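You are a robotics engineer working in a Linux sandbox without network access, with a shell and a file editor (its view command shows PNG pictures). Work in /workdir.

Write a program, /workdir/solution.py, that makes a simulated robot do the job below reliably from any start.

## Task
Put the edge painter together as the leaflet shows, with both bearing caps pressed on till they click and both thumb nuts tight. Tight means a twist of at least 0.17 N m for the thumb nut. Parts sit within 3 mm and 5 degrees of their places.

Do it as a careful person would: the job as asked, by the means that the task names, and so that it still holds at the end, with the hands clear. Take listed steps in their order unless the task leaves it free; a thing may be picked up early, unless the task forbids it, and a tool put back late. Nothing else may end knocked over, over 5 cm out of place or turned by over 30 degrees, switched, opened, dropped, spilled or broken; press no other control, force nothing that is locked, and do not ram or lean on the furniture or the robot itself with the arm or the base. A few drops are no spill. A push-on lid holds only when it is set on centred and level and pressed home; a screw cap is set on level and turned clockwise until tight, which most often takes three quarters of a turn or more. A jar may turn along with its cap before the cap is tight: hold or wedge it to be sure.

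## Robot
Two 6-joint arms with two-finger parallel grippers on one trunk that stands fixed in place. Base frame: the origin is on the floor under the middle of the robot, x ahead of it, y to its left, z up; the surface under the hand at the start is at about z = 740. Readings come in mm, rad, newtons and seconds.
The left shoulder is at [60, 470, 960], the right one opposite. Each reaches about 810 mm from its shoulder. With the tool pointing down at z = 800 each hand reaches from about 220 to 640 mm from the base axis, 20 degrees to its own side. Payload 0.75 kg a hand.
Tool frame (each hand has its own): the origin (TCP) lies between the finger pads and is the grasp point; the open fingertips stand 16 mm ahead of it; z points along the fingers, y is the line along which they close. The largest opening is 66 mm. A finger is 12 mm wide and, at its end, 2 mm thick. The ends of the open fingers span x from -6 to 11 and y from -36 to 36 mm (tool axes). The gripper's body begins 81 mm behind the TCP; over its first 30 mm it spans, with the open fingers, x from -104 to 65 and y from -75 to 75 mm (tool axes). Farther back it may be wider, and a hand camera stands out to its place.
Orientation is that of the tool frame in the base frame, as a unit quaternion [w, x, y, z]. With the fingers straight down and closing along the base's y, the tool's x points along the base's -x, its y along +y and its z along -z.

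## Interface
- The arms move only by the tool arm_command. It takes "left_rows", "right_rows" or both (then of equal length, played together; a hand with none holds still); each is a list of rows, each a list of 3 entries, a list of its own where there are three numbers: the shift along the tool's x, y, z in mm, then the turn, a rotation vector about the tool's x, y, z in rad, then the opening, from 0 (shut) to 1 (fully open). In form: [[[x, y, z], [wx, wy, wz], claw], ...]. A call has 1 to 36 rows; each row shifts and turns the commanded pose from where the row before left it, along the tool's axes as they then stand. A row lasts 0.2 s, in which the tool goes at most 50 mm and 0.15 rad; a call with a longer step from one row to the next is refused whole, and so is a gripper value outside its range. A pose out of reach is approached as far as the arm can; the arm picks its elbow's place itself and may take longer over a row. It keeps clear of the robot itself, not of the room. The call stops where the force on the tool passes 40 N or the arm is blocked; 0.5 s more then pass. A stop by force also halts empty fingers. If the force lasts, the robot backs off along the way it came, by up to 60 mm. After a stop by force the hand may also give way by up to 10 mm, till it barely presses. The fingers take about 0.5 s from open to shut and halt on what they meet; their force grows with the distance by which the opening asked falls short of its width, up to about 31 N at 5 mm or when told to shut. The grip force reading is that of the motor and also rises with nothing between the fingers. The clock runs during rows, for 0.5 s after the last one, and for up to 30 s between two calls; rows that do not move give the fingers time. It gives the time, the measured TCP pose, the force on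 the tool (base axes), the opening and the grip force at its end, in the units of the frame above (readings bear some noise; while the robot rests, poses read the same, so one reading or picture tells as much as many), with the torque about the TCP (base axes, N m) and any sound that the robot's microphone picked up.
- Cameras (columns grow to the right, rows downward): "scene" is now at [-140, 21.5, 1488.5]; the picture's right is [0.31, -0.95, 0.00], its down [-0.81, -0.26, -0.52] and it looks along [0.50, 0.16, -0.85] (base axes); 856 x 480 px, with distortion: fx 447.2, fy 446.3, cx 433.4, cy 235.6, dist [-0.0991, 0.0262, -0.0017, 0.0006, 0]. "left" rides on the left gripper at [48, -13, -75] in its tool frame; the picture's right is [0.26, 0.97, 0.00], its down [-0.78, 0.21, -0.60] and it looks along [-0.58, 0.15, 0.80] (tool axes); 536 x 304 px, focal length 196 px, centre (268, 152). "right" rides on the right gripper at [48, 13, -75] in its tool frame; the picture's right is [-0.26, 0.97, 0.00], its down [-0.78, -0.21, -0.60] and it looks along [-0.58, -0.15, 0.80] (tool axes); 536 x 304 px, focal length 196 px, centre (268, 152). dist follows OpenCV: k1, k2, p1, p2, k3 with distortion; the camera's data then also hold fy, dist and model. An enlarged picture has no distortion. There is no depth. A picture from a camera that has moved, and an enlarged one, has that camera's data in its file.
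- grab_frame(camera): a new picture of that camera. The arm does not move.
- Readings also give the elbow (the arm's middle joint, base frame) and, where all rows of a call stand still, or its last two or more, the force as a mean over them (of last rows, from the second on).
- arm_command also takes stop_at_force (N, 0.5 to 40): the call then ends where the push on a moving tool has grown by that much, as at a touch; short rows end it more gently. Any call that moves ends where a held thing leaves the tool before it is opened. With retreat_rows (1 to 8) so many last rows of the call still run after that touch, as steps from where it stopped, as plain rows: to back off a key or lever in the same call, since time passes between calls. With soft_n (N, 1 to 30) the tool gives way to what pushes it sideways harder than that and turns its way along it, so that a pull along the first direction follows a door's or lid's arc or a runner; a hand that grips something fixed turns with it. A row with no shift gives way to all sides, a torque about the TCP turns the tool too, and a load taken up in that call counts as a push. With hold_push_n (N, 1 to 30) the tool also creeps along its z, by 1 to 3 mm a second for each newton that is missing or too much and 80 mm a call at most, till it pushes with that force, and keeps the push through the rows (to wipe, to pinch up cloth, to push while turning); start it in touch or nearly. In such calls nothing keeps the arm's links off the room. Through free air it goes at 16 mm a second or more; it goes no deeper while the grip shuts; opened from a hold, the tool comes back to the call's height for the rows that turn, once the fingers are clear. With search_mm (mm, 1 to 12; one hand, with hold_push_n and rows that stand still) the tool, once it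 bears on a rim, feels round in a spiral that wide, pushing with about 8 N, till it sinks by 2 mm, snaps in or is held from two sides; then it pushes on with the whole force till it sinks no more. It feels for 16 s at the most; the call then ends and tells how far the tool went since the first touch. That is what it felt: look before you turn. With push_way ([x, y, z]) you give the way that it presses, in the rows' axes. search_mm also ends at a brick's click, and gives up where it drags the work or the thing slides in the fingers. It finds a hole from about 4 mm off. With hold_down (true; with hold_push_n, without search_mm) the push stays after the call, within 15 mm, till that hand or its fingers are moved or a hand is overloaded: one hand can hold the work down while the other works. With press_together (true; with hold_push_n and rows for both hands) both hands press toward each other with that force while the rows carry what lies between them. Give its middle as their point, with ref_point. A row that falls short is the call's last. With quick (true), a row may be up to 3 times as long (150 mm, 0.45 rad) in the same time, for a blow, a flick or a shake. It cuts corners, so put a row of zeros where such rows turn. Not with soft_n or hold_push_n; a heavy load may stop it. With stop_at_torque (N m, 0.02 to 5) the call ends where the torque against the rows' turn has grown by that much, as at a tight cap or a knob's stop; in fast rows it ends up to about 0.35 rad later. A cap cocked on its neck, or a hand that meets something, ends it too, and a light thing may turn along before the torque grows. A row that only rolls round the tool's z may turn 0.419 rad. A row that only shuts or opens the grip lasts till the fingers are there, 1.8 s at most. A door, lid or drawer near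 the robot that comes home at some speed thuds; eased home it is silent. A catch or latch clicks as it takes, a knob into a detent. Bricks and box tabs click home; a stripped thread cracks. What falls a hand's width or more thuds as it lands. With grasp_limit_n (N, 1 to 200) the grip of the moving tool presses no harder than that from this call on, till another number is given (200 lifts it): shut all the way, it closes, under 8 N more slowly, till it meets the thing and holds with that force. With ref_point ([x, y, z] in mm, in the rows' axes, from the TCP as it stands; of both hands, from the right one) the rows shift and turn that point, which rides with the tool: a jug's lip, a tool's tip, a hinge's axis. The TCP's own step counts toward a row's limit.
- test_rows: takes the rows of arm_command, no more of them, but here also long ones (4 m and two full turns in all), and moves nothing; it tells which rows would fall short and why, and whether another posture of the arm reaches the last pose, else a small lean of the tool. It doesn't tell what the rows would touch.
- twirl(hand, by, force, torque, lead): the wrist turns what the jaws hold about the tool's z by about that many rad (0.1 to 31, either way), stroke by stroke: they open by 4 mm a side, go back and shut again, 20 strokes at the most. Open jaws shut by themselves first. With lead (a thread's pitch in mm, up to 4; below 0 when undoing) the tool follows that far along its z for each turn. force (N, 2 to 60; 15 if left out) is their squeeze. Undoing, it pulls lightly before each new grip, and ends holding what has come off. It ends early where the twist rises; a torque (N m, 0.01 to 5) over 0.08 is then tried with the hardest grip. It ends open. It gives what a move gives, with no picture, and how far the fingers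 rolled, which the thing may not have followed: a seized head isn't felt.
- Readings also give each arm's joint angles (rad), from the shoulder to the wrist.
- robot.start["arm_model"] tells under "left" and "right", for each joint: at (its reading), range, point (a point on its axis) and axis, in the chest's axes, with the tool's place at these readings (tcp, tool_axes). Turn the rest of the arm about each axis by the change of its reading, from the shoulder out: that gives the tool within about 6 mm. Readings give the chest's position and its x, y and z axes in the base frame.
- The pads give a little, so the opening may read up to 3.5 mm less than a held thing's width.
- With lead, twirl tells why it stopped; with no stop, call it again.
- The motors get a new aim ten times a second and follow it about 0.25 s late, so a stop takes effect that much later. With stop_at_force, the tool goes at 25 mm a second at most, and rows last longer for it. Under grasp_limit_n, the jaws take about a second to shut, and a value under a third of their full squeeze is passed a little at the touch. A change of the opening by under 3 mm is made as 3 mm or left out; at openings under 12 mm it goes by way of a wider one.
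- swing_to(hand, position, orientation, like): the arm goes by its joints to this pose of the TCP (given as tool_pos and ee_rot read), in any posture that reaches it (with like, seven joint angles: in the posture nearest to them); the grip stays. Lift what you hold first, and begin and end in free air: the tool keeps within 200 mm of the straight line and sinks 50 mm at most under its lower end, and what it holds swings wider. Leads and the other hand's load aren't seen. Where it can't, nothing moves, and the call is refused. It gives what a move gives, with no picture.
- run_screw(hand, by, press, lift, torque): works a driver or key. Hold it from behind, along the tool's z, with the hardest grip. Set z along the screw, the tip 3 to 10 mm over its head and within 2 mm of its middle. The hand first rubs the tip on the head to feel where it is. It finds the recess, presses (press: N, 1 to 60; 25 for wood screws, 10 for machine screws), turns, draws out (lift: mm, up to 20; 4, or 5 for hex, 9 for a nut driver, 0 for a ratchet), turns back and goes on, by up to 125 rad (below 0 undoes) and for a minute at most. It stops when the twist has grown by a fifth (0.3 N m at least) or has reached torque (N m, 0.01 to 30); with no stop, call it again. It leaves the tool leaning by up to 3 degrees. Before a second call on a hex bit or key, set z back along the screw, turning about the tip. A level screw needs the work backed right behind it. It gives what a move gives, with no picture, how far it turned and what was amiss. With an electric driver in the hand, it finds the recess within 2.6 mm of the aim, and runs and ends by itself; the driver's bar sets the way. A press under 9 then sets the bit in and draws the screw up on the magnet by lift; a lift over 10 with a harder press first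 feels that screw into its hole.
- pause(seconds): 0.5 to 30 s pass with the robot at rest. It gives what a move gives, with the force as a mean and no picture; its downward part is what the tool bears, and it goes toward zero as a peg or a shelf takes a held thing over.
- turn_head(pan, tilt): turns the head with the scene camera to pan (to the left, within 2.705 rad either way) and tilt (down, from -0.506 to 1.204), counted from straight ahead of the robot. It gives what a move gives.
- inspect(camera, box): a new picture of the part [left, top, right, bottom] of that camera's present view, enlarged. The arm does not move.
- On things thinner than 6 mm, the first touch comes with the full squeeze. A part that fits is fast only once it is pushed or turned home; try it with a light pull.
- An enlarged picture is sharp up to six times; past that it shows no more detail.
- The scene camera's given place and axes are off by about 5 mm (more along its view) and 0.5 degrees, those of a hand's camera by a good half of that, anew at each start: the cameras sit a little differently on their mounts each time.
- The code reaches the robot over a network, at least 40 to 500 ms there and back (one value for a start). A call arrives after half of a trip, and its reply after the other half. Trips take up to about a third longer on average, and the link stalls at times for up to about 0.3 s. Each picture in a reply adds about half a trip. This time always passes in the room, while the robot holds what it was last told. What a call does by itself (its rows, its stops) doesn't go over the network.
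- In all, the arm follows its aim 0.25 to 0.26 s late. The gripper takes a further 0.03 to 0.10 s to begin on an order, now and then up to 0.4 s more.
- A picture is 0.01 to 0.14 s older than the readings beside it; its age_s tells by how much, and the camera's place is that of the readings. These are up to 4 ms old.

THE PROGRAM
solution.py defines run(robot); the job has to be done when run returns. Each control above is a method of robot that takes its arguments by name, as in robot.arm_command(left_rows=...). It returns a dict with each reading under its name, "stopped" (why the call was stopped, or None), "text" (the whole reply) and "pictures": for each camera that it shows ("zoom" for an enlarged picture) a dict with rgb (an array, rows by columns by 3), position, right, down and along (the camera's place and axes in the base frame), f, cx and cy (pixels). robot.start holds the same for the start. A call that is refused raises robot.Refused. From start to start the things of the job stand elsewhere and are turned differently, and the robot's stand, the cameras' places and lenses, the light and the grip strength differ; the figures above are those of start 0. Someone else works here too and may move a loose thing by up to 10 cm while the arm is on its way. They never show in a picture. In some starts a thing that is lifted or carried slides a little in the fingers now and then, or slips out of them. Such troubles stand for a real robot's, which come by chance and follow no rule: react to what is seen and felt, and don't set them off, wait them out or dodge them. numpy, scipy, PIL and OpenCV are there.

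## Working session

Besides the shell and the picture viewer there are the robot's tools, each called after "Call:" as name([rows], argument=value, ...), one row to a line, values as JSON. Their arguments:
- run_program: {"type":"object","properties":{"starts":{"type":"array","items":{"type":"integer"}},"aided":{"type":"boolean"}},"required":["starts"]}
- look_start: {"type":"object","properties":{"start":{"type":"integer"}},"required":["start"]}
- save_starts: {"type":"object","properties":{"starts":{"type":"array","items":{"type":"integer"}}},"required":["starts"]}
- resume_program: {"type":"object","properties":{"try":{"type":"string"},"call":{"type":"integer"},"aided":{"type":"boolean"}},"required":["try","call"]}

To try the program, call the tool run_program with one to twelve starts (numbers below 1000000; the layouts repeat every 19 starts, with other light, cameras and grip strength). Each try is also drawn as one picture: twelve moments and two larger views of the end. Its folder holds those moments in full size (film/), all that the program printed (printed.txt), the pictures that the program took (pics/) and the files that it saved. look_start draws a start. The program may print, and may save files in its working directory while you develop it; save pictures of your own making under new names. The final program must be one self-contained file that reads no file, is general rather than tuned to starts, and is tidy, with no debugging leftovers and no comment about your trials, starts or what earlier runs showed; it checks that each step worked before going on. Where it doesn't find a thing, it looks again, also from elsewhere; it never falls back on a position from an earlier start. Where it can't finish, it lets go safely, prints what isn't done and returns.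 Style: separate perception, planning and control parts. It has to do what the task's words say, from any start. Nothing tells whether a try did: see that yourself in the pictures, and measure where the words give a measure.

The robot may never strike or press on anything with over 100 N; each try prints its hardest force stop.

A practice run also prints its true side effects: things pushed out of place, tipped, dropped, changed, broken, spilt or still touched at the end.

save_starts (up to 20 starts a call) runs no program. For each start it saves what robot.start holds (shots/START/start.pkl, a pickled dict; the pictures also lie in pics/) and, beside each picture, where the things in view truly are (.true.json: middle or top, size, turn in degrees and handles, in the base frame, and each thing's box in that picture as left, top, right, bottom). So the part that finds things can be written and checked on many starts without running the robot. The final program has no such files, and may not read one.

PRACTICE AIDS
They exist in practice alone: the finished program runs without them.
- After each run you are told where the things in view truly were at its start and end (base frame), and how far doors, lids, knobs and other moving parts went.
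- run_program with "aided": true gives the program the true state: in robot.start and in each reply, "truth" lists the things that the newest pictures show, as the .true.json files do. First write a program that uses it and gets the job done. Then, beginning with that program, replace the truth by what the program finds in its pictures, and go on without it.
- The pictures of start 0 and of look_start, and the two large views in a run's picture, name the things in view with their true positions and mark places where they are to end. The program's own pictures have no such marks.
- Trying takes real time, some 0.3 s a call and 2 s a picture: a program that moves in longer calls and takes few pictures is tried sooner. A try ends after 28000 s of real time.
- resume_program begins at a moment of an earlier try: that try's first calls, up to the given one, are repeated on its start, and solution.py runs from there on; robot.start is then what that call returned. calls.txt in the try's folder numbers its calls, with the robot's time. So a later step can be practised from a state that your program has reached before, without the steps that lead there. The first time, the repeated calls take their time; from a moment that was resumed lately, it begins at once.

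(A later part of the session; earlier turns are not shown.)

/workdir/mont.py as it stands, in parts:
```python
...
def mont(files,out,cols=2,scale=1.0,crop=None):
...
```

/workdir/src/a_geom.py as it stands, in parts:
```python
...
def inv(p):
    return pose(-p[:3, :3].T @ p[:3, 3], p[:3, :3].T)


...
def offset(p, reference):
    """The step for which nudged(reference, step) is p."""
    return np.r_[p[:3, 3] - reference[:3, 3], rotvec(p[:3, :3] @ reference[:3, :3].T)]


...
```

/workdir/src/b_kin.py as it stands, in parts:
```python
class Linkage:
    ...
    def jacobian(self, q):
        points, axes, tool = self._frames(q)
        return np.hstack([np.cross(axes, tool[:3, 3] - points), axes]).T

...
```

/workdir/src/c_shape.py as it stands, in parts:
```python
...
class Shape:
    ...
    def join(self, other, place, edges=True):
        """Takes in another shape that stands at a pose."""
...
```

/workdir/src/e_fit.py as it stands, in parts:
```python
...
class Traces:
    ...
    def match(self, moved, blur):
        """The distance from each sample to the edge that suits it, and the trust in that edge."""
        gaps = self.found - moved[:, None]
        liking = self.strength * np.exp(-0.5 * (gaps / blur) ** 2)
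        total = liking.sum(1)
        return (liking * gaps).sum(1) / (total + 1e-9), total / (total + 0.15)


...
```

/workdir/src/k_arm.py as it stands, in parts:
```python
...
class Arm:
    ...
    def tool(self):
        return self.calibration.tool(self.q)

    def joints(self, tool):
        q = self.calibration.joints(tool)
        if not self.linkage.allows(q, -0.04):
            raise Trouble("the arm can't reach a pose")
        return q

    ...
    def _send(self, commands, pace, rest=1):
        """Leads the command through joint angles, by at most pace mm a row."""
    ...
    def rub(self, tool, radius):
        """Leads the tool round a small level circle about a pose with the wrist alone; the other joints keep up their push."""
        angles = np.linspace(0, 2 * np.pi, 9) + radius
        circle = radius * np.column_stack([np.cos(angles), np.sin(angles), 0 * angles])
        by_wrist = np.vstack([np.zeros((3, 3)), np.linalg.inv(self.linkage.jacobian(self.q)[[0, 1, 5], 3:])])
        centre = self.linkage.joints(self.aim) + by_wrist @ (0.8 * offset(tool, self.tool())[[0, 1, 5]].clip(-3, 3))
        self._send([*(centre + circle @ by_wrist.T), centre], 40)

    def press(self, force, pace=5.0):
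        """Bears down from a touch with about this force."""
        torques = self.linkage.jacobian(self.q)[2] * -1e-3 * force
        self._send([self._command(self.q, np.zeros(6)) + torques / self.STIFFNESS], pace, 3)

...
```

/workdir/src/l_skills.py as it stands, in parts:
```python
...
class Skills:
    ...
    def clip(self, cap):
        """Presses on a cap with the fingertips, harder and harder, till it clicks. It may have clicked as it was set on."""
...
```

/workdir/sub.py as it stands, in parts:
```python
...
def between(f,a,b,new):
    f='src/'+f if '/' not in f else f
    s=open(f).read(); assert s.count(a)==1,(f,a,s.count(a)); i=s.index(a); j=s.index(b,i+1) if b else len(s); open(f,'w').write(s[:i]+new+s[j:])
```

View /workdir/runs/042_start114/film.png

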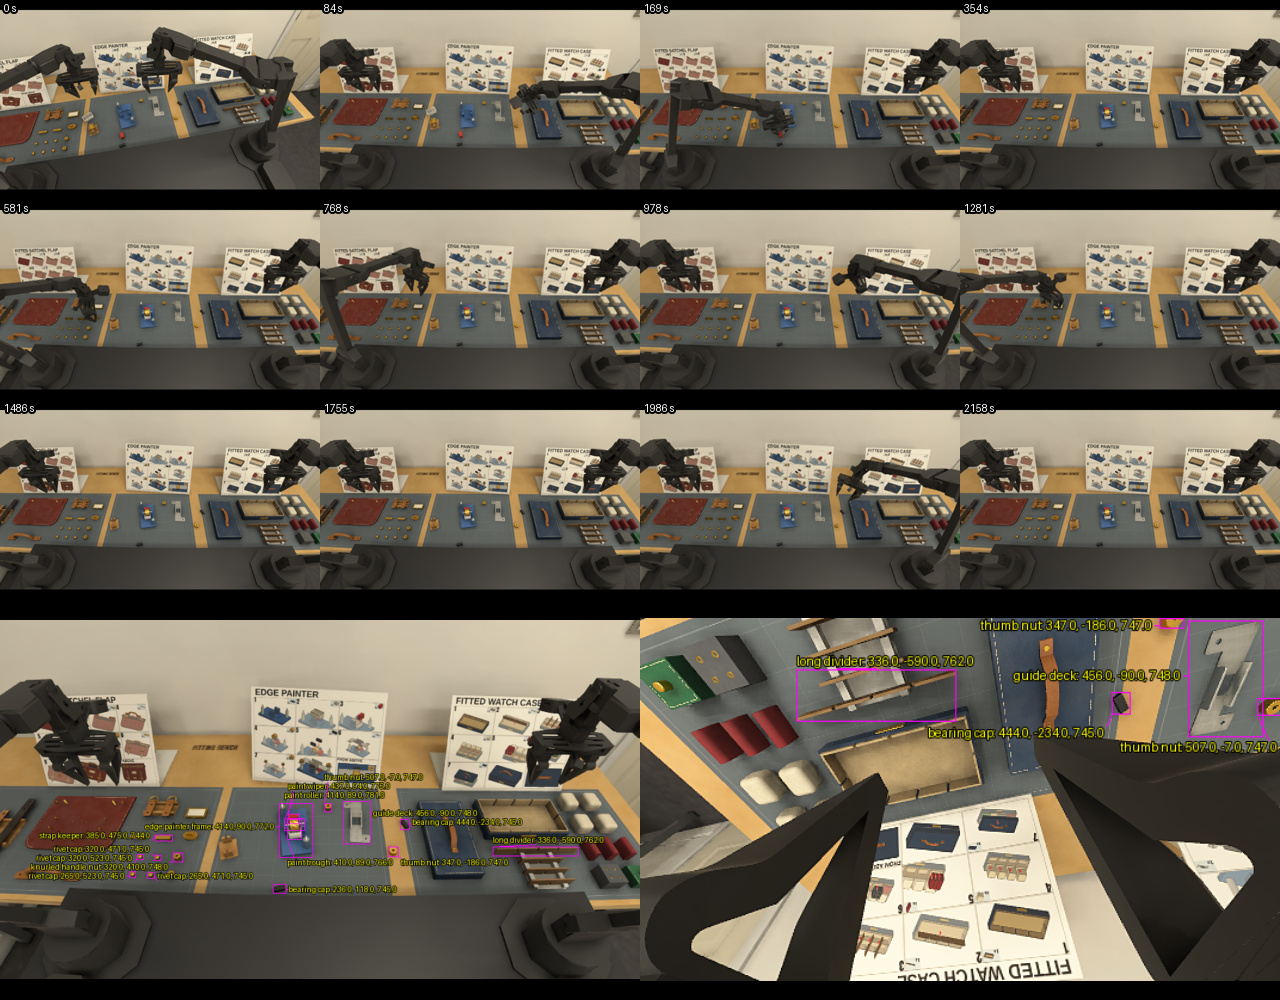

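```bash
cd /workdir && ls runs/042_start114; ls runs/042_start114/pics | head -100 | tr '\n' ' '; sed -n 1,220p runs/042_start114/calls.txt | cut -c1-110 | awk 'NR>60' | head -170
```

```text
calls.txt
film
film.png
pics
printed.txt
solution.py
000_left.json 000_left.png 000_right.json 000_right.png 000_scene.json 000_scene.png 005_scene.json 005_scene.png 006_zoom.json 006_zoom.png 010_left.json 010_left.png 011_zoom.json 011_zoom.png 013_left.json 013_left.png 014_zoom.json 014_zoom.png 015_left.json 015_left.png 017_zoom.json 017_zoom.png 021_left.json 021_left.png 022_zoom.json 022_zoom.png 024_left.json 024_left.png 025_zoom.json 025_zoom.png 026_left.json 026_left.png 028_zoom.json 028_zoom.png 031_left.json 031_left.png 032_zoom.json 032_zoom.png 035_left.json 035_left.png 036_zoom.json 036_zoom.png 043_right.json 043_right.png 044_zoom.json 044_zoom.png 046_right.json 046_right.png 047_zoom.json 047_zoom.png 048_right.json 048_right.png 049_zoom.json 049_zoom.png 054_right.json 054_right.png 055_zoom.json 055_zoom.png 057_right.json 057_right.png 058_zoom.json 058_zoom.png 059_right.json 059_right.png 060_zoom.json 060_zoom.png 064_right.json 064_right.png 065_zoom.json 065_zoom.png 068_right.json 068_right.png 069_zoom.json 069_zoom.png 073_scene.json 073_scene.png 074_zoom.json 074_zoom.png 078_left.json 078_left.png 079_zoom.json 079_zoom.png 081_left.json 081_left.png 082_zoom.json 082_zoom.png 087_left.json 087_left.png 088_zoom.json 088_zoom.png 093_left.json 093_left.png 094_zoom.json 094_zoom.png 096_left.json 096_left.png 097_zoom.json 097_zoom.png 1001_right.json 1001_right.png 61 121.3 s arm_command
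62 121.5 s grab_frame
63 121.8 s inspect
64 124.6 s arm_command
65 124.8 s grab_frame
66 125.1 s inspect
67 126.6 s arm_command
68 127.9 s arm_command
69 129.3 s arm_command
70 129.5 s grab_frame
71 129.8 s inspect
72 131.2 s arm_command
73 132.7 s arm_command
74 136.9 s arm_command
75 137.1 s grab_frame
76 137.4 s inspect
77 139.4 s arm_command
78 139.6 s grab_frame
79 139.9 s inspect
80 141.5 s arm_command
81 142.7 s arm_command
82 144.2 s arm_command
83 146.3 s arm_command
84 147.2 s arm_command
85 148.8 s arm_command
86 149.7 s arm_command
87 151.0 s arm_command
88 152.8 s arm_command
89 153.0 s grab_frame
90 153.3 s inspect
91 158.7 s arm_command
92 159.6 s swing_to
93 159.8 s grab_frame
94 160.2 s inspect
95 164.2 s arm_command
96 164.4 s grab_frame
97 164.7 s inspect
98 167.3 s arm_command
99 167.5 s grab_frame
100 167.9 s inspect
101 169.2 s arm_command
102 170.2 s arm_command
103 171.5 s arm_command
104 172.8 s arm_command
105 173.1 s grab_frame
106 173.4 s inspect
107 174.8 s arm_command
108 176.3 s arm_command
109 178.3 s arm_command
110 179.2 s swing_to
111 180.2 s arm_command
112 181.3 s arm_command
113 183.0 s arm_command
114 186.6 s arm_command
115 187.5 s swing_to
116 187.7 s grab_frame
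117 188.1 s inspect
118 192.2 s arm_command
119 192.4 s grab_frame
120 192.8 s inspect
121 195.4 s arm_command
122 195.7 s grab_frame
123 196.0 s inspect
124 197.3 s arm_command
125 198.6 s arm_command
126 199.6 s arm_command
127 200.7 s arm_command
128 201.6 s arm_command
129 202.9 s arm_command
130 204.3 s arm_command
131 204.5 s grab_frame
132 204.8 s inspect
133 206.2 s arm_command
134 207.7 s arm_command
135 211.8 s arm_command
136 212.1 s grab_frame
137 212.4 s inspect
138 214.2 s arm_command
139 214.4 s grab_frame
140 214.8 s inspect
141 216.1 s arm_command
142 217.1 s arm_command
143 218.8 s arm_command
144 221.7 s arm_command
145 224.7 s arm_command
146 227.6 s arm_command
147 228.5 s arm_command
148 230.1 s arm_command
149 231.0 s arm_command
150 232.3 s arm_command
151 234.0 s arm_command
152 234.2 s grab_frame
153 234.6 s inspect
154 240.5 s arm_command
155 241.4 s swing_to
156 241.7 s grab_frame
157 242.0 s inspect
158 247.9 s arm_command
159 248.2 s grab_frame
160 248.5 s inspect
161 251.0 s arm_command
162 251.2 s grab_frame
163 251.5 s inspect
164 252.8 s arm_command
165 253.7 s arm_command
166 255.2 s arm_command
167 256.5 s arm_command
168 256.7 s grab_frame
169 257.0 s inspect
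170 259.2 s arm_command
171 263.7 s arm_command
172 263.9 s grab_frame
173 264.3 s inspect
174 266.3 s arm_command
175 266.5 s grab_frame
176 266.8 s inspect
177 268.4 s arm_command
178 269.3 s arm_command
179 270.8 s arm_command
180 272.1 s arm_command
181 273.0 s arm_command
182 274.5 s arm_command
183 277.4 s arm_command
184 280.4 s arm_command
185 283.3 s arm_command
186 284.3 s arm_command
187 285.7 s arm_command
188 285.9 s grab_frame
189 286.2 s inspect
190 287.9 s arm_command
191 288.9 s arm_command
192 289.8 s arm_command
193 290.8 s arm_command
194 291.9 s arm_command
195 293.4 s arm_command
196 294.5 s arm_command
197 295.5 s arm_command
198 297.0 s arm_command
199 299.9 s arm_command
200 302.9 s arm_command
201 305.8 s arm_command
202 306.7 s arm_command
203 308.0 s arm_command
204 308.2 s grab_frame
205 308.6 s inspect
206 310.0 s arm_command
207 310.9 s arm_command
208 311.9 s arm_command
209 313.4 s arm_command
210 316.3 s arm_command
211 317.3 s arm_command
212 318.8 s arm_command
213 321.7 s arm_command
214 324.6 s arm_command
215 327.6 s arm_command
216 328.7 s arm_command
217 330.6 s arm_command
218 332.4 s arm_command
219 332.6 s grab_frame
220 332.9 s inspect
```

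```bash
cd /workdir && ls runs/042_start114/pics/*zoom.png | xargs -n1 basename | sort -n | awk -F_ '$1>70 && $1<290' | tr '\n' ' '; cat mont.py; grep -c inspect runs/042_start114/calls.txt; grep -n inspect runs/042_start114/calls.txt | head -45 | awk '{printf "%s ", $1}'
```

```text
074_zoom.png 079_zoom.png 082_zoom.png 088_zoom.png 094_zoom.png 097_zoom.png 110_zoom.png 114_zoom.png 117_zoom.png 120_zoom.png 127_zoom.png 139_zoom.png 142_zoom.png 145_zoom.png 155_zoom.png 161_zoom.png 164_zoom.png 178_zoom.png 183_zoom.png 186_zoom.png 189_zoom.png 196_zoom.png 200_zoom.png 203_zoom.png 218_zoom.png 235_zoom.png 251_zoom.png 255_zoom.png 258_zoom.png 265_zoom.png 267_zoom.png 269_zoom.png 273_zoom.png 282_zoom.png 286_zoom.png 289_zoom.png import sys,cv2,numpy as np
def mont(files,out,cols=2,scale=1.0,crop=None):
    ims=[cv2.imread(f) if isinstance(f,str) else f for f in files]
    if crop: ims=[i[crop[1]:crop[3],crop[0]:crop[2]] for i in ims]
    ims=[cv2.resize(i,None,fx=scale,fy=scale,interpolation=cv2.INTER_CUBIC if scale>1 else cv2.INTER_AREA) for i in ims]
    h=max(i.shape[0] for i in ims);w=max(i.shape[1] for i in ims)
    rows=(len(ims)+cols-1)//cols
    M=np.zeros((rows*h,cols*w,3),np.uint8)
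    for k,i in enumerate(ims):
        M[(k//cols)*h:(k//cols)*h+i.shape[0],(k%cols)*w:(k%cols)*w+i.shape[1]]=i
    cv2.imwrite(out,M)
if __name__=='__main__':
    mont(sys.argv[4:],sys.argv[1],int(sys.argv[2]),float(sys.argv[3]))
262
5:5 9:9 12:12 14:14 18:18 21:21 23:23 26:26 29:29 35:35 38:38 40:40 44:44 47:47 49:49 52:52 55:55 59:59 63:63 66:66 71:71 76:76 79:79 90:90 94:94 97:97 100:100 106:106 117:117 120:120 123:123 132:132 137:137 140:140 153:153 157:157 160:160 163:163 169:169 173:173 176:176 189:189 205:205 220:220 223:223 
```

```bash
cd /workdir && python3 - <<'EOF'
import cv2,numpy as np
from mont import mont
L=[110,161,164,178,200,203,218,235,251]
ims=[]
for n in L:
    i=cv2.imread('runs/042_start114/pics/%03d_zoom.png'%n); i=cv2.resize(i,(536,304),interpolation=cv2.INTER_AREA); i=(255*(i/255.)**0.75).astype('u1');cv2.putText(i,str(n),(5,20),0,0.7,(0,255,255),2);ims.append(i)
mont(ims,'v/a.png',3)
EOF
```

```text
(no output)
```

View /workdir/v/a.png

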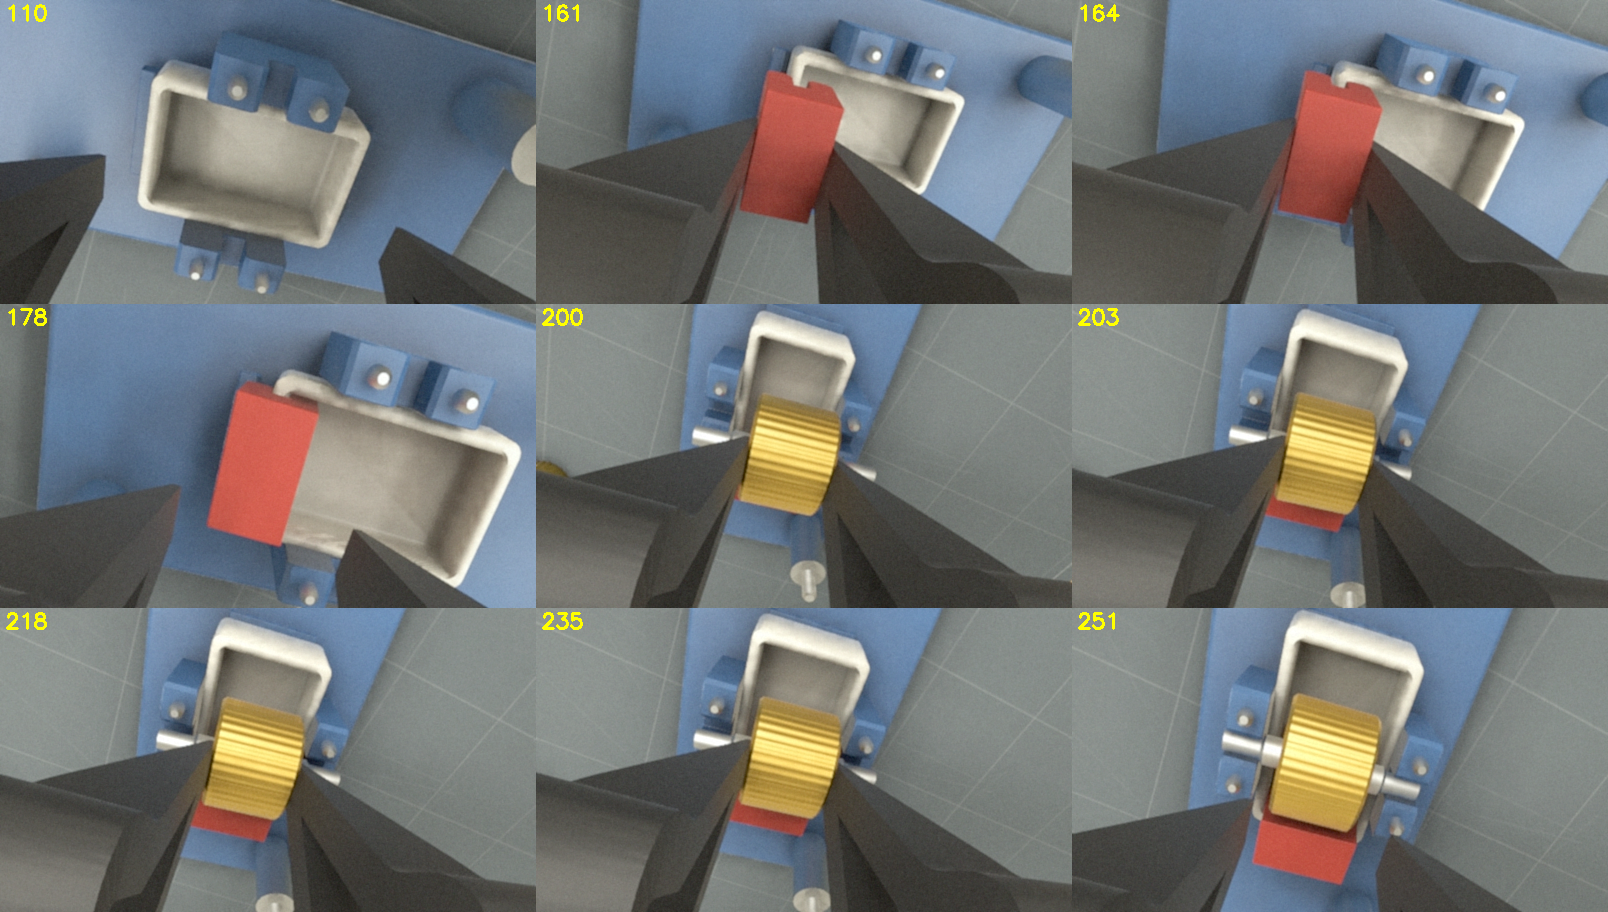

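```bash
cd /workdir && python3 - <<'EOF'
import glob,re,collections
st=collections.defaultdict(collections.Counter);ex=[]
for d in sorted(glob.glob('runs/03[6-9]_start*')+glob.glob('runs/04[01]_start*')):
    try: L=open(d+'/notes.txt').read().splitlines()
    except: continue
    i=0
    while i<len(L):
        m=re.match(r'\d+ lowered (.*?) \[(.*)\]',L[i])
        if m:
            j=i+1
            while j<len(L) and ' rubbed ' in L[j]: j+=1
            prev=[l for l in L[max(0,i-6):i] if re.match(r'\d+ (lowered|lined up|rubbed)',l)]
            stage='entry' if prev and 'lined up' in prev[-1] else 'end'
            st[m.group(1),stage][j-i-1]+=1
            if j-i-1>=2 or (m.group(1)=='wiper' and j-i>1): ex.append((d[5:],stage,L[i:j]))
            i=j
        else: i+=1
for k in sorted(st): print(k,dict(st[k]))
for d,s,l in ex: print(d,s,' >> '.join(x.replace('lowered','L').replace('rubbed','R') for x in l))
EOF
grep -h "TROUBLE" runs/03[6-9]_start*/notes.txt runs/04[01]_start*/notes.txt | cut -d' ' -f3- | cut -c1-70 | sort | uniq -c | sort -rn
```

```text
('bearing cap', 'end') {0: 72}
('bearing cap', 'entry') {0: 48, 1: 24}
('deck', 'end') {0: 33, 1: 1}
('deck', 'entry') {0: 30, 1: 3, 2: 1}
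('roller', 'end') {0: 36}
('roller', 'entry') {0: 34, 1: 2}
('thumb nut', 'end') {0: 77}
('thumb nut', 'entry') {0: 45, 1: 32}
('trough', 'end') {0: 36}
('trough', 'entry') {0: 18, 2: 10, 1: 6, 3: 2}
('wiper', 'end') {0: 36}
('wiper', 'entry') {1: 15, 0: 17, 3: 2, 2: 2}
037_start58 entry 142 L wiper [-0.6 0.2 -0.8 | 0.4 -0.1 -0.0] >> 143 R [-1.5 0.5 -5.5 | 0.7 0.1 -0.3]
037_start59 entry 133 L trough [-0.0 -0.7 0.7 | 0.0 -0.0 -0.3] >> 134 R [0.2 -1.6 0.7 | 0.3 -0.1 -0.1] >> 135 R [-4.4 0.2 -5.8 | 1.2 1.1 -0.2]
037_start59 entry 172 L wiper [-0.2 0.3 -0.7 | 0.1 -0.1 0.2] >> 173 R [-1.0 0.4 -5.4 | 0.5 0.1 -0.0]
037_start60 entry 163 L wiper [1.2 -0.6 -0.4 | -0.3 0.0 -0.3] >> 164 R [-0.6 1.3 -6.2 | 0.4 0.5 -0.0]
037_start62 entry 149 L wiper [1.6 -0.8 -0.8 | 0.1 0.1 -0.1] >> 150 R [-0.6 1.3 -6.5 | 0.9 0.6 0.0]
037_start64 entry 110 L trough [0.6 -0.1 0.5 | -0.5 -0.5 -0.2] >> 111 R [0.6 0.0 0.6 | -0.3 -0.4 0.0] >> 112 R [0.9 2.5 -5.1 | 0.0 0.2 0.2]
037_start64 entry 154 L wiper [-0.1 0.7 -1.1 | 0.0 0.1 0.1] >> 155 R [-0.2 1.7 -8.1 | 0.7 0.4 0.2]
037_start66 entry 201 L wiper [-0.2 1.1 -1.1 | -0.5 0.3 0.0] >> 202 R [-1.1 -0.1 -7.7 | -1.0 0.5 -0.0]
037_start68 entry 201 L wiper [0.1 0.5 -1.0 | -0.1 -0.6 0.2] >> 202 R [-2.4 1.6 -7.3 | 0.7 0.5 0.1]
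037_start71 entry 278 L wiper [-1.1 1.1 -1.1 | 0.2 0.3 -0.0] >> 279 R [-0.6 -0.3 -4.7 | -0.1 0.4 0.1]
037_start72 entry 198 L wiper [1.3 -0.9 -0.7 | -0.4 -0.1 -0.1] >> 199 R [-0.2 2.8 -7.3 | 0.7 0.6 -0.0]
040_start77 entry 127 L wiper [0.4 -0.6 -0.2 | 0.0 0.0 0.3] >> 128 R [-0.7 1.5 -5.8 | 0.8 0.4 -0.1]
040_start79 entry 86 L trough [0.6 -0.7 0.8 | -0.3 -0.2 0.1] >> 87 R [0.8 -0.8 0.7 | 0.0 -0.1 0.1] >> 88 R [-3.3 -0.3 -4.3 | 0.3 1.0 -0.1]
040_start80 entry 95 L trough [0.3 0.3 0.6 | 0.0 0.0 -0.1] >> 96 R [0.3 1.5 0.6 | 0.2 -0.2 -0.1] >> 97 R [-2.6 -0.6 -5.7 | -0.7 0.8 -0.1]
040_start82 entry 133 L wiper [0.6 0.9 -0.9 | -0.0 0.1 -0.1] >> 134 R [0.6 -0.5 -0.8 | -0.2 0.1 0.1] >> 135 R [1.2 0.4 -0.7 | -0.2 0.5 -0.1] >> 136 R [-0.2 0.1 -4.5 | -0.3 0.9 -0.0]
040_start83 entry 135 L wiper [0.5 -0.8 -0.5 | -0.3 -0.1 0.3] >> 136 R [-0.3 1.0 -6.2 | 0.4 0.1 0.1]
040_start85 entry 184 L trough [0.8 -1.0 1.2 | -0.1 0.0 0.1] >> 185 R [1.2 -1.4 1.2 | 0.0 -0.0 0.1] >> 186 R [-1.5 -0.4 -2.8 | 0.5 0.8 -0.0]
040_start85 entry 234 L wiper [-0.0 -0.0 -1.2 | -0.1 -0.0 0.2] >> 235 R [-1.0 -0.1 -6.6 | -0.3 0.3 0.2]
040_start86 entry 135 L trough [0.6 -0.9 0.4 | -0.1 -0.2 -0.0] >> 136 R [0.5 -1.1 0.4 | 0.2 -0.1 -0.1] >> 137 R [-2.1 -0.4 -4.5 | 0.6 0.6 -0.0]
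040_start86 entry 174 L wiper [0.1 -0.8 -0.6 | -0.2 0.4 0.1] >> 175 R [-0.0 1.2 -5.8 | 0.5 0.8 -0.0]
041_start104 entry 177 L trough [0.4 -0.8 0.4 | -0.4 -0.4 -0.3] >> 178 R [1.1 -1.5 0.5 | -0.4 -0.4 -0.4] >> 179 R [1.7 -0.5 0.4 | -0.2 0.0 0.2] >> 180 R [-2.1 -0.7 -5.8 | 0.1 0.8 0.3]
041_start104 entry 245 L wiper [0.9 -1.4 -0.3 | 0.1 0.2 0.1] >> 246 R [0.2 1.0 -6.6 | 1.1 0.5 -0.0]
041_start87 entry 130 L trough [0.6 0.1 0.8 | -0.1 -0.1 -0.1] >> 131 R [0.8 0.1 0.8 | 0.3 -0.1 0.1] >> 132 R [-3.3 1.0 -6.9 | 0.3 1.4 0.0]
041_start87 entry 193 L wiper [-0.5 -0.4 -0.7 | -0.2 0.1 -0.2] >> 194 R [0.6 -1.0 -0.5 | 0.2 -0.1 -0.2] >> 195 R [-0.3 -0.6 -0.6 | 0.2 0.3 -0.0] >> 196 R [-0.4 1.9 -6.3 | 0.5 0.6 0.4]
041_start88 entry 87 L trough [1.0 -1.0 0.5 | 0.4 0.1 0.1] >> 88 R [0.2 -0.3 0.2 | 0.8 0.3 -0.0] >> 89 R [-0.7 3.1 -6.2 | 1.5 0.8 0.1]
041_start89 entry 163 L wiper [-0.7 0.4 -0.9 | 0.2 -0.0 0.0] >> 164 R [-0.0 -0.2 -1.0 | 0.3 -0.3 -0.1] >> 165 R [-2.5 -0.1 -6.1 | 0.3 0.5 -0.3]
041_start90 entry 189 L trough [0.8 -0.9 1.5 | 0.0 0.1 0.1] >> 190 R [0.8 -1.2 1.4 | 0.4 0.1 0.0] >> 191 R [1.2 2.4 -5.9 | 0.9 0.8 0.1]
041_start90 entry 227 L wiper [0.5 0.9 -1.2 | 0.6 0.1 -0.2] >> 228 R [-0.6 0.2 -6.1 | 0.7 0.5 -0.0]
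041_start92 entry 82 L trough [1.1 -0.3 0.4 | 0.2 0.0 -0.1] >> 83 R [1.5 -0.6 0.4 | 0.2 -0.1 -0.1] >> 84 R [0.4 0.5 0.6 | 0.4 0.4 0.1] >> 85 R [-0.0 1.0 -4.7 | 0.2 0.9 0.2]
041_start93 entry 116 L trough [0.3 -0.3 0.1 | -0.2 -0.0 -0.0] >> 117 R [0.3 -0.2 0.2 | -0.1 -0.2 -0.1] >> 118 R [-1.0 2.7 -6.1 | 0.7 0.7 0.3]
041_start93 entry 427 L deck [-0.3 0.5 0.3 | -0.0 0.1 -0.2] >> 428 R [0.3 1.4 -0.1 | 0.1 -0.1 0.1] >> 429 R [0.7 -2.8 -8.1 | -0.8 0.6 -0.6]
041_start97 entry 175 L wiper [-0.1 1.0 -1.2 | 0.3 0.3 0.0] >> 176 R [0.2 0.2 -1.0 | 0.3 0.3 -0.0] >> 177 R [-1.2 0.5 -8.9 | 0.3 0.8 -0.0]
     16 there is no way to move the bearing cap
     13 the thumb nut slipped out of the fingers
      9 the bearing cap is not where it was
      6 the trough is not where it was
      6 the thumb nut does not sit in its place
      6 the bearing cap slipped out of the fingers
      4 the thumb nut is not where it was
      3 there is no way to move the thumb nut
      3 the bearing cap does not sit in its place
      2 the wiper is not where it was
      2 the fingers missed the thumb nut
      1 the wiper slipped out of the fingers
      1 the trough slipped out of the fingers
      1 the thumb nut is not on its stud
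      1 the roller slipped out of the fingers
      1 the fingers missed the bearing cap
      1 the deck slipped out of the fingers
      1 the bearing cap does not click
      1 stopped in row 1 (left hand): the force on the tool passed its limit a
```

```bash
cd /workdir && python3 - <<'EOF'
import glob,re,collections,numpy as np
st=collections.defaultdict(list)
for d in sorted(glob.glob('runs/03[7-9]_start*')+glob.glob('runs/04[01]_start*')):
    try: L=open(d+'/notes.txt').read()
    except: continue
    for m in re.finditer(r'(\d+) seated (.*?) \[(.*)\] (\S+) (\d+)',L):
        v=[float(x) for x in m.group(3).replace('|','').split()]
        st[m.group(2)].append((np.hypot(v[0],v[1]),v[2],np.hypot(v[3],v[4]),abs(v[5]),float(m.group(4)),int(m.group(5))))
np.set_printoptions(precision=2,suppress=True,linewidth=150)
for k,v in st.items():
    v=np.array(v);print(k,len(v),'(xy z tilt yaw support count)');print(np.percentile(v,[0,5,50,95,100],axis=0))
EOF
```

```text
trough 36 (xy z tilt yaw support count)
[[  0.14   0.     0.     0.     0.75 400.  ]
 [  0.26   0.1    0.17   0.     0.77 406.  ]
 [  0.47   0.4    0.58   0.1    0.82 429.5 ]
 [  0.78   0.83   0.87   0.3    0.84 448.  ]
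 [  0.94   1.     1.32   0.5    0.84 448.  ]]
wiper 36 (xy z tilt yaw support count)
[[  0.1   -1.4    0.     0.     0.76 168.  ]
 [  0.19  -0.93   0.1    0.     0.79 195.  ]
 [  0.74  -0.1    0.43   0.3    0.83 255.  ]
 [  1.42   0.83   1.64   1.1    0.86 304.  ]
 [  2.2    1.4    1.81   1.8    0.86 304.  ]]
roller 36 (xy z tilt yaw support count)
[[  0.14  -0.3    0.     0.     0.7  230.  ]
 [  0.27  -0.07   0.35   0.08   0.7  249.  ]
 [  0.61   0.9    1.52   0.4    0.74 262.  ]
 [  1.41   1.8    2.51   0.95   0.8  268.5 ]
 [  1.5    2.1    2.8    1.1    0.81 288.  ]]
bearing cap 148 (xy z tilt yaw support count)
[[  0.1  -13.     0.     0.     0.48 160.  ]
 [  0.14  -0.76   0.14   0.     0.74 250.  ]
 [  0.45   0.1    0.72   0.2    0.82 276.  ]
 [  1.06   0.93   3.8    0.9    0.84 276.  ]
 [  4.14   4.8    4.65   1.4    0.85 318.  ]]
deck 34 (xy z tilt yaw support count)
[[  0.1   -0.3    0.1    0.     0.79 400.  ]
 [  0.22  -0.23   0.1    0.     0.8  415.95]
 [  0.74   0.1    0.42   0.1    0.83 617.  ]
 [  1.34   0.47   0.77   0.3    0.85 696.05]
 [  1.43   0.6    1.     0.5    0.85 703.  ]]
thumb nut 787 (xy z tilt yaw support count)
[[  0.    -7.     0.     0.     0.     0.  ]
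 [  0.14  -0.7    0.59   0.     0.74 238.  ]
 [  0.61   0.     1.66   0.3    0.78 300.  ]
 [  1.12   0.5    2.28   1.1    0.8  346.  ]
 [  2.78   1.5    4.52  43.9    0.82 356.  ]]
```

```bash
cd /workdir && cp -r src old/src_042 && python3 - <<'EOF'
from sub import *
# stepwise rub
between('k_arm.py','    def rub(self, tool, radius):','    def press(self','''    def rub(self, tool, radius, floor):
        """Leads the tool round a small level circle about a pose, step by step, till it has sunk to the height floor.

        The wrist alone does this; the other joints keep up their push.
        """
        angles = np.linspace(0, 2 * np.pi, 9) + radius
        circle = radius * np.column_stack([np.cos(angles), np.sin(angles), 0 * angles])
        by_wrist = np.vstack([np.zeros((3, 3)), np.linalg.inv(self.linkage.jacobian(self.q)[[0, 1, 5], 3:])])
        centre = self.linkage.joints(self.aim) + by_wrist @ (0.8 * offset(tool, self.tool())[[0, 1, 5]].clip(-3, 3))
        for command in (*(centre + circle @ by_wrist.T), centre):
            if self.tool()[2, 3] > floor:
                self._send([command], 40, 0)

''')
EOF
cat sub.py; sed -n 218,240p src/k_arm.py
```

```text
def sub(f,a,b):
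    f='src/'+f if '/' not in f else f
    s=open(f).read(); assert s.count(a)==1,(f,a,s.count(a)); open(f,'w').write(s.replace(a,b))
def between(f,a,b,new):
    f='src/'+f if '/' not in f else f
    s=open(f).read(); assert s.count(a)==1,(f,a,s.count(a)); i=s.index(a); j=s.index(b,i+1) if b else len(s); open(f,'w').write(s[:i]+new+s[j:])
            note("settled", offset(self.tool(), tool))
            if np.abs(offset(self.tool(), tool)[:3]).max() < 1.3 + tolerance:
                break

    def rub(self, tool, radius, floor):
        """Leads the tool round a small level circle about a pose, step by step, till it has sunk to the height floor.

        The wrist alone does this; the other joints keep up their push.
        """
        angles = np.linspace(0, 2 * np.pi, 9) + radius
        circle = radius * np.column_stack([np.cos(angles), np.sin(angles), 0 * angles])
        by_wrist = np.vstack([np.zeros((3, 3)), np.linalg.inv(self.linkage.jacobian(self.q)[[0, 1, 5], 3:])])
        centre = self.linkage.joints(self.aim) + by_wrist @ (0.8 * offset(tool, self.tool())[[0, 1, 5]].clip(-3, 3))
        for command in (*(centre + circle @ by_wrist.T), centre):
            if self.tool()[2, 3] > floor:
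                self._send([command], 40, 0)

    def press(self, force, pace=5.0):
        """Bears down from a touch with about this force."""
        torques = self.linkage.jacobian(self.q)[2] * -1e-3 * force
        self._send([self._command(self.q, np.zeros(6)) + torques / self.STIFFNESS], pace, 3)

    def relax(self):
```

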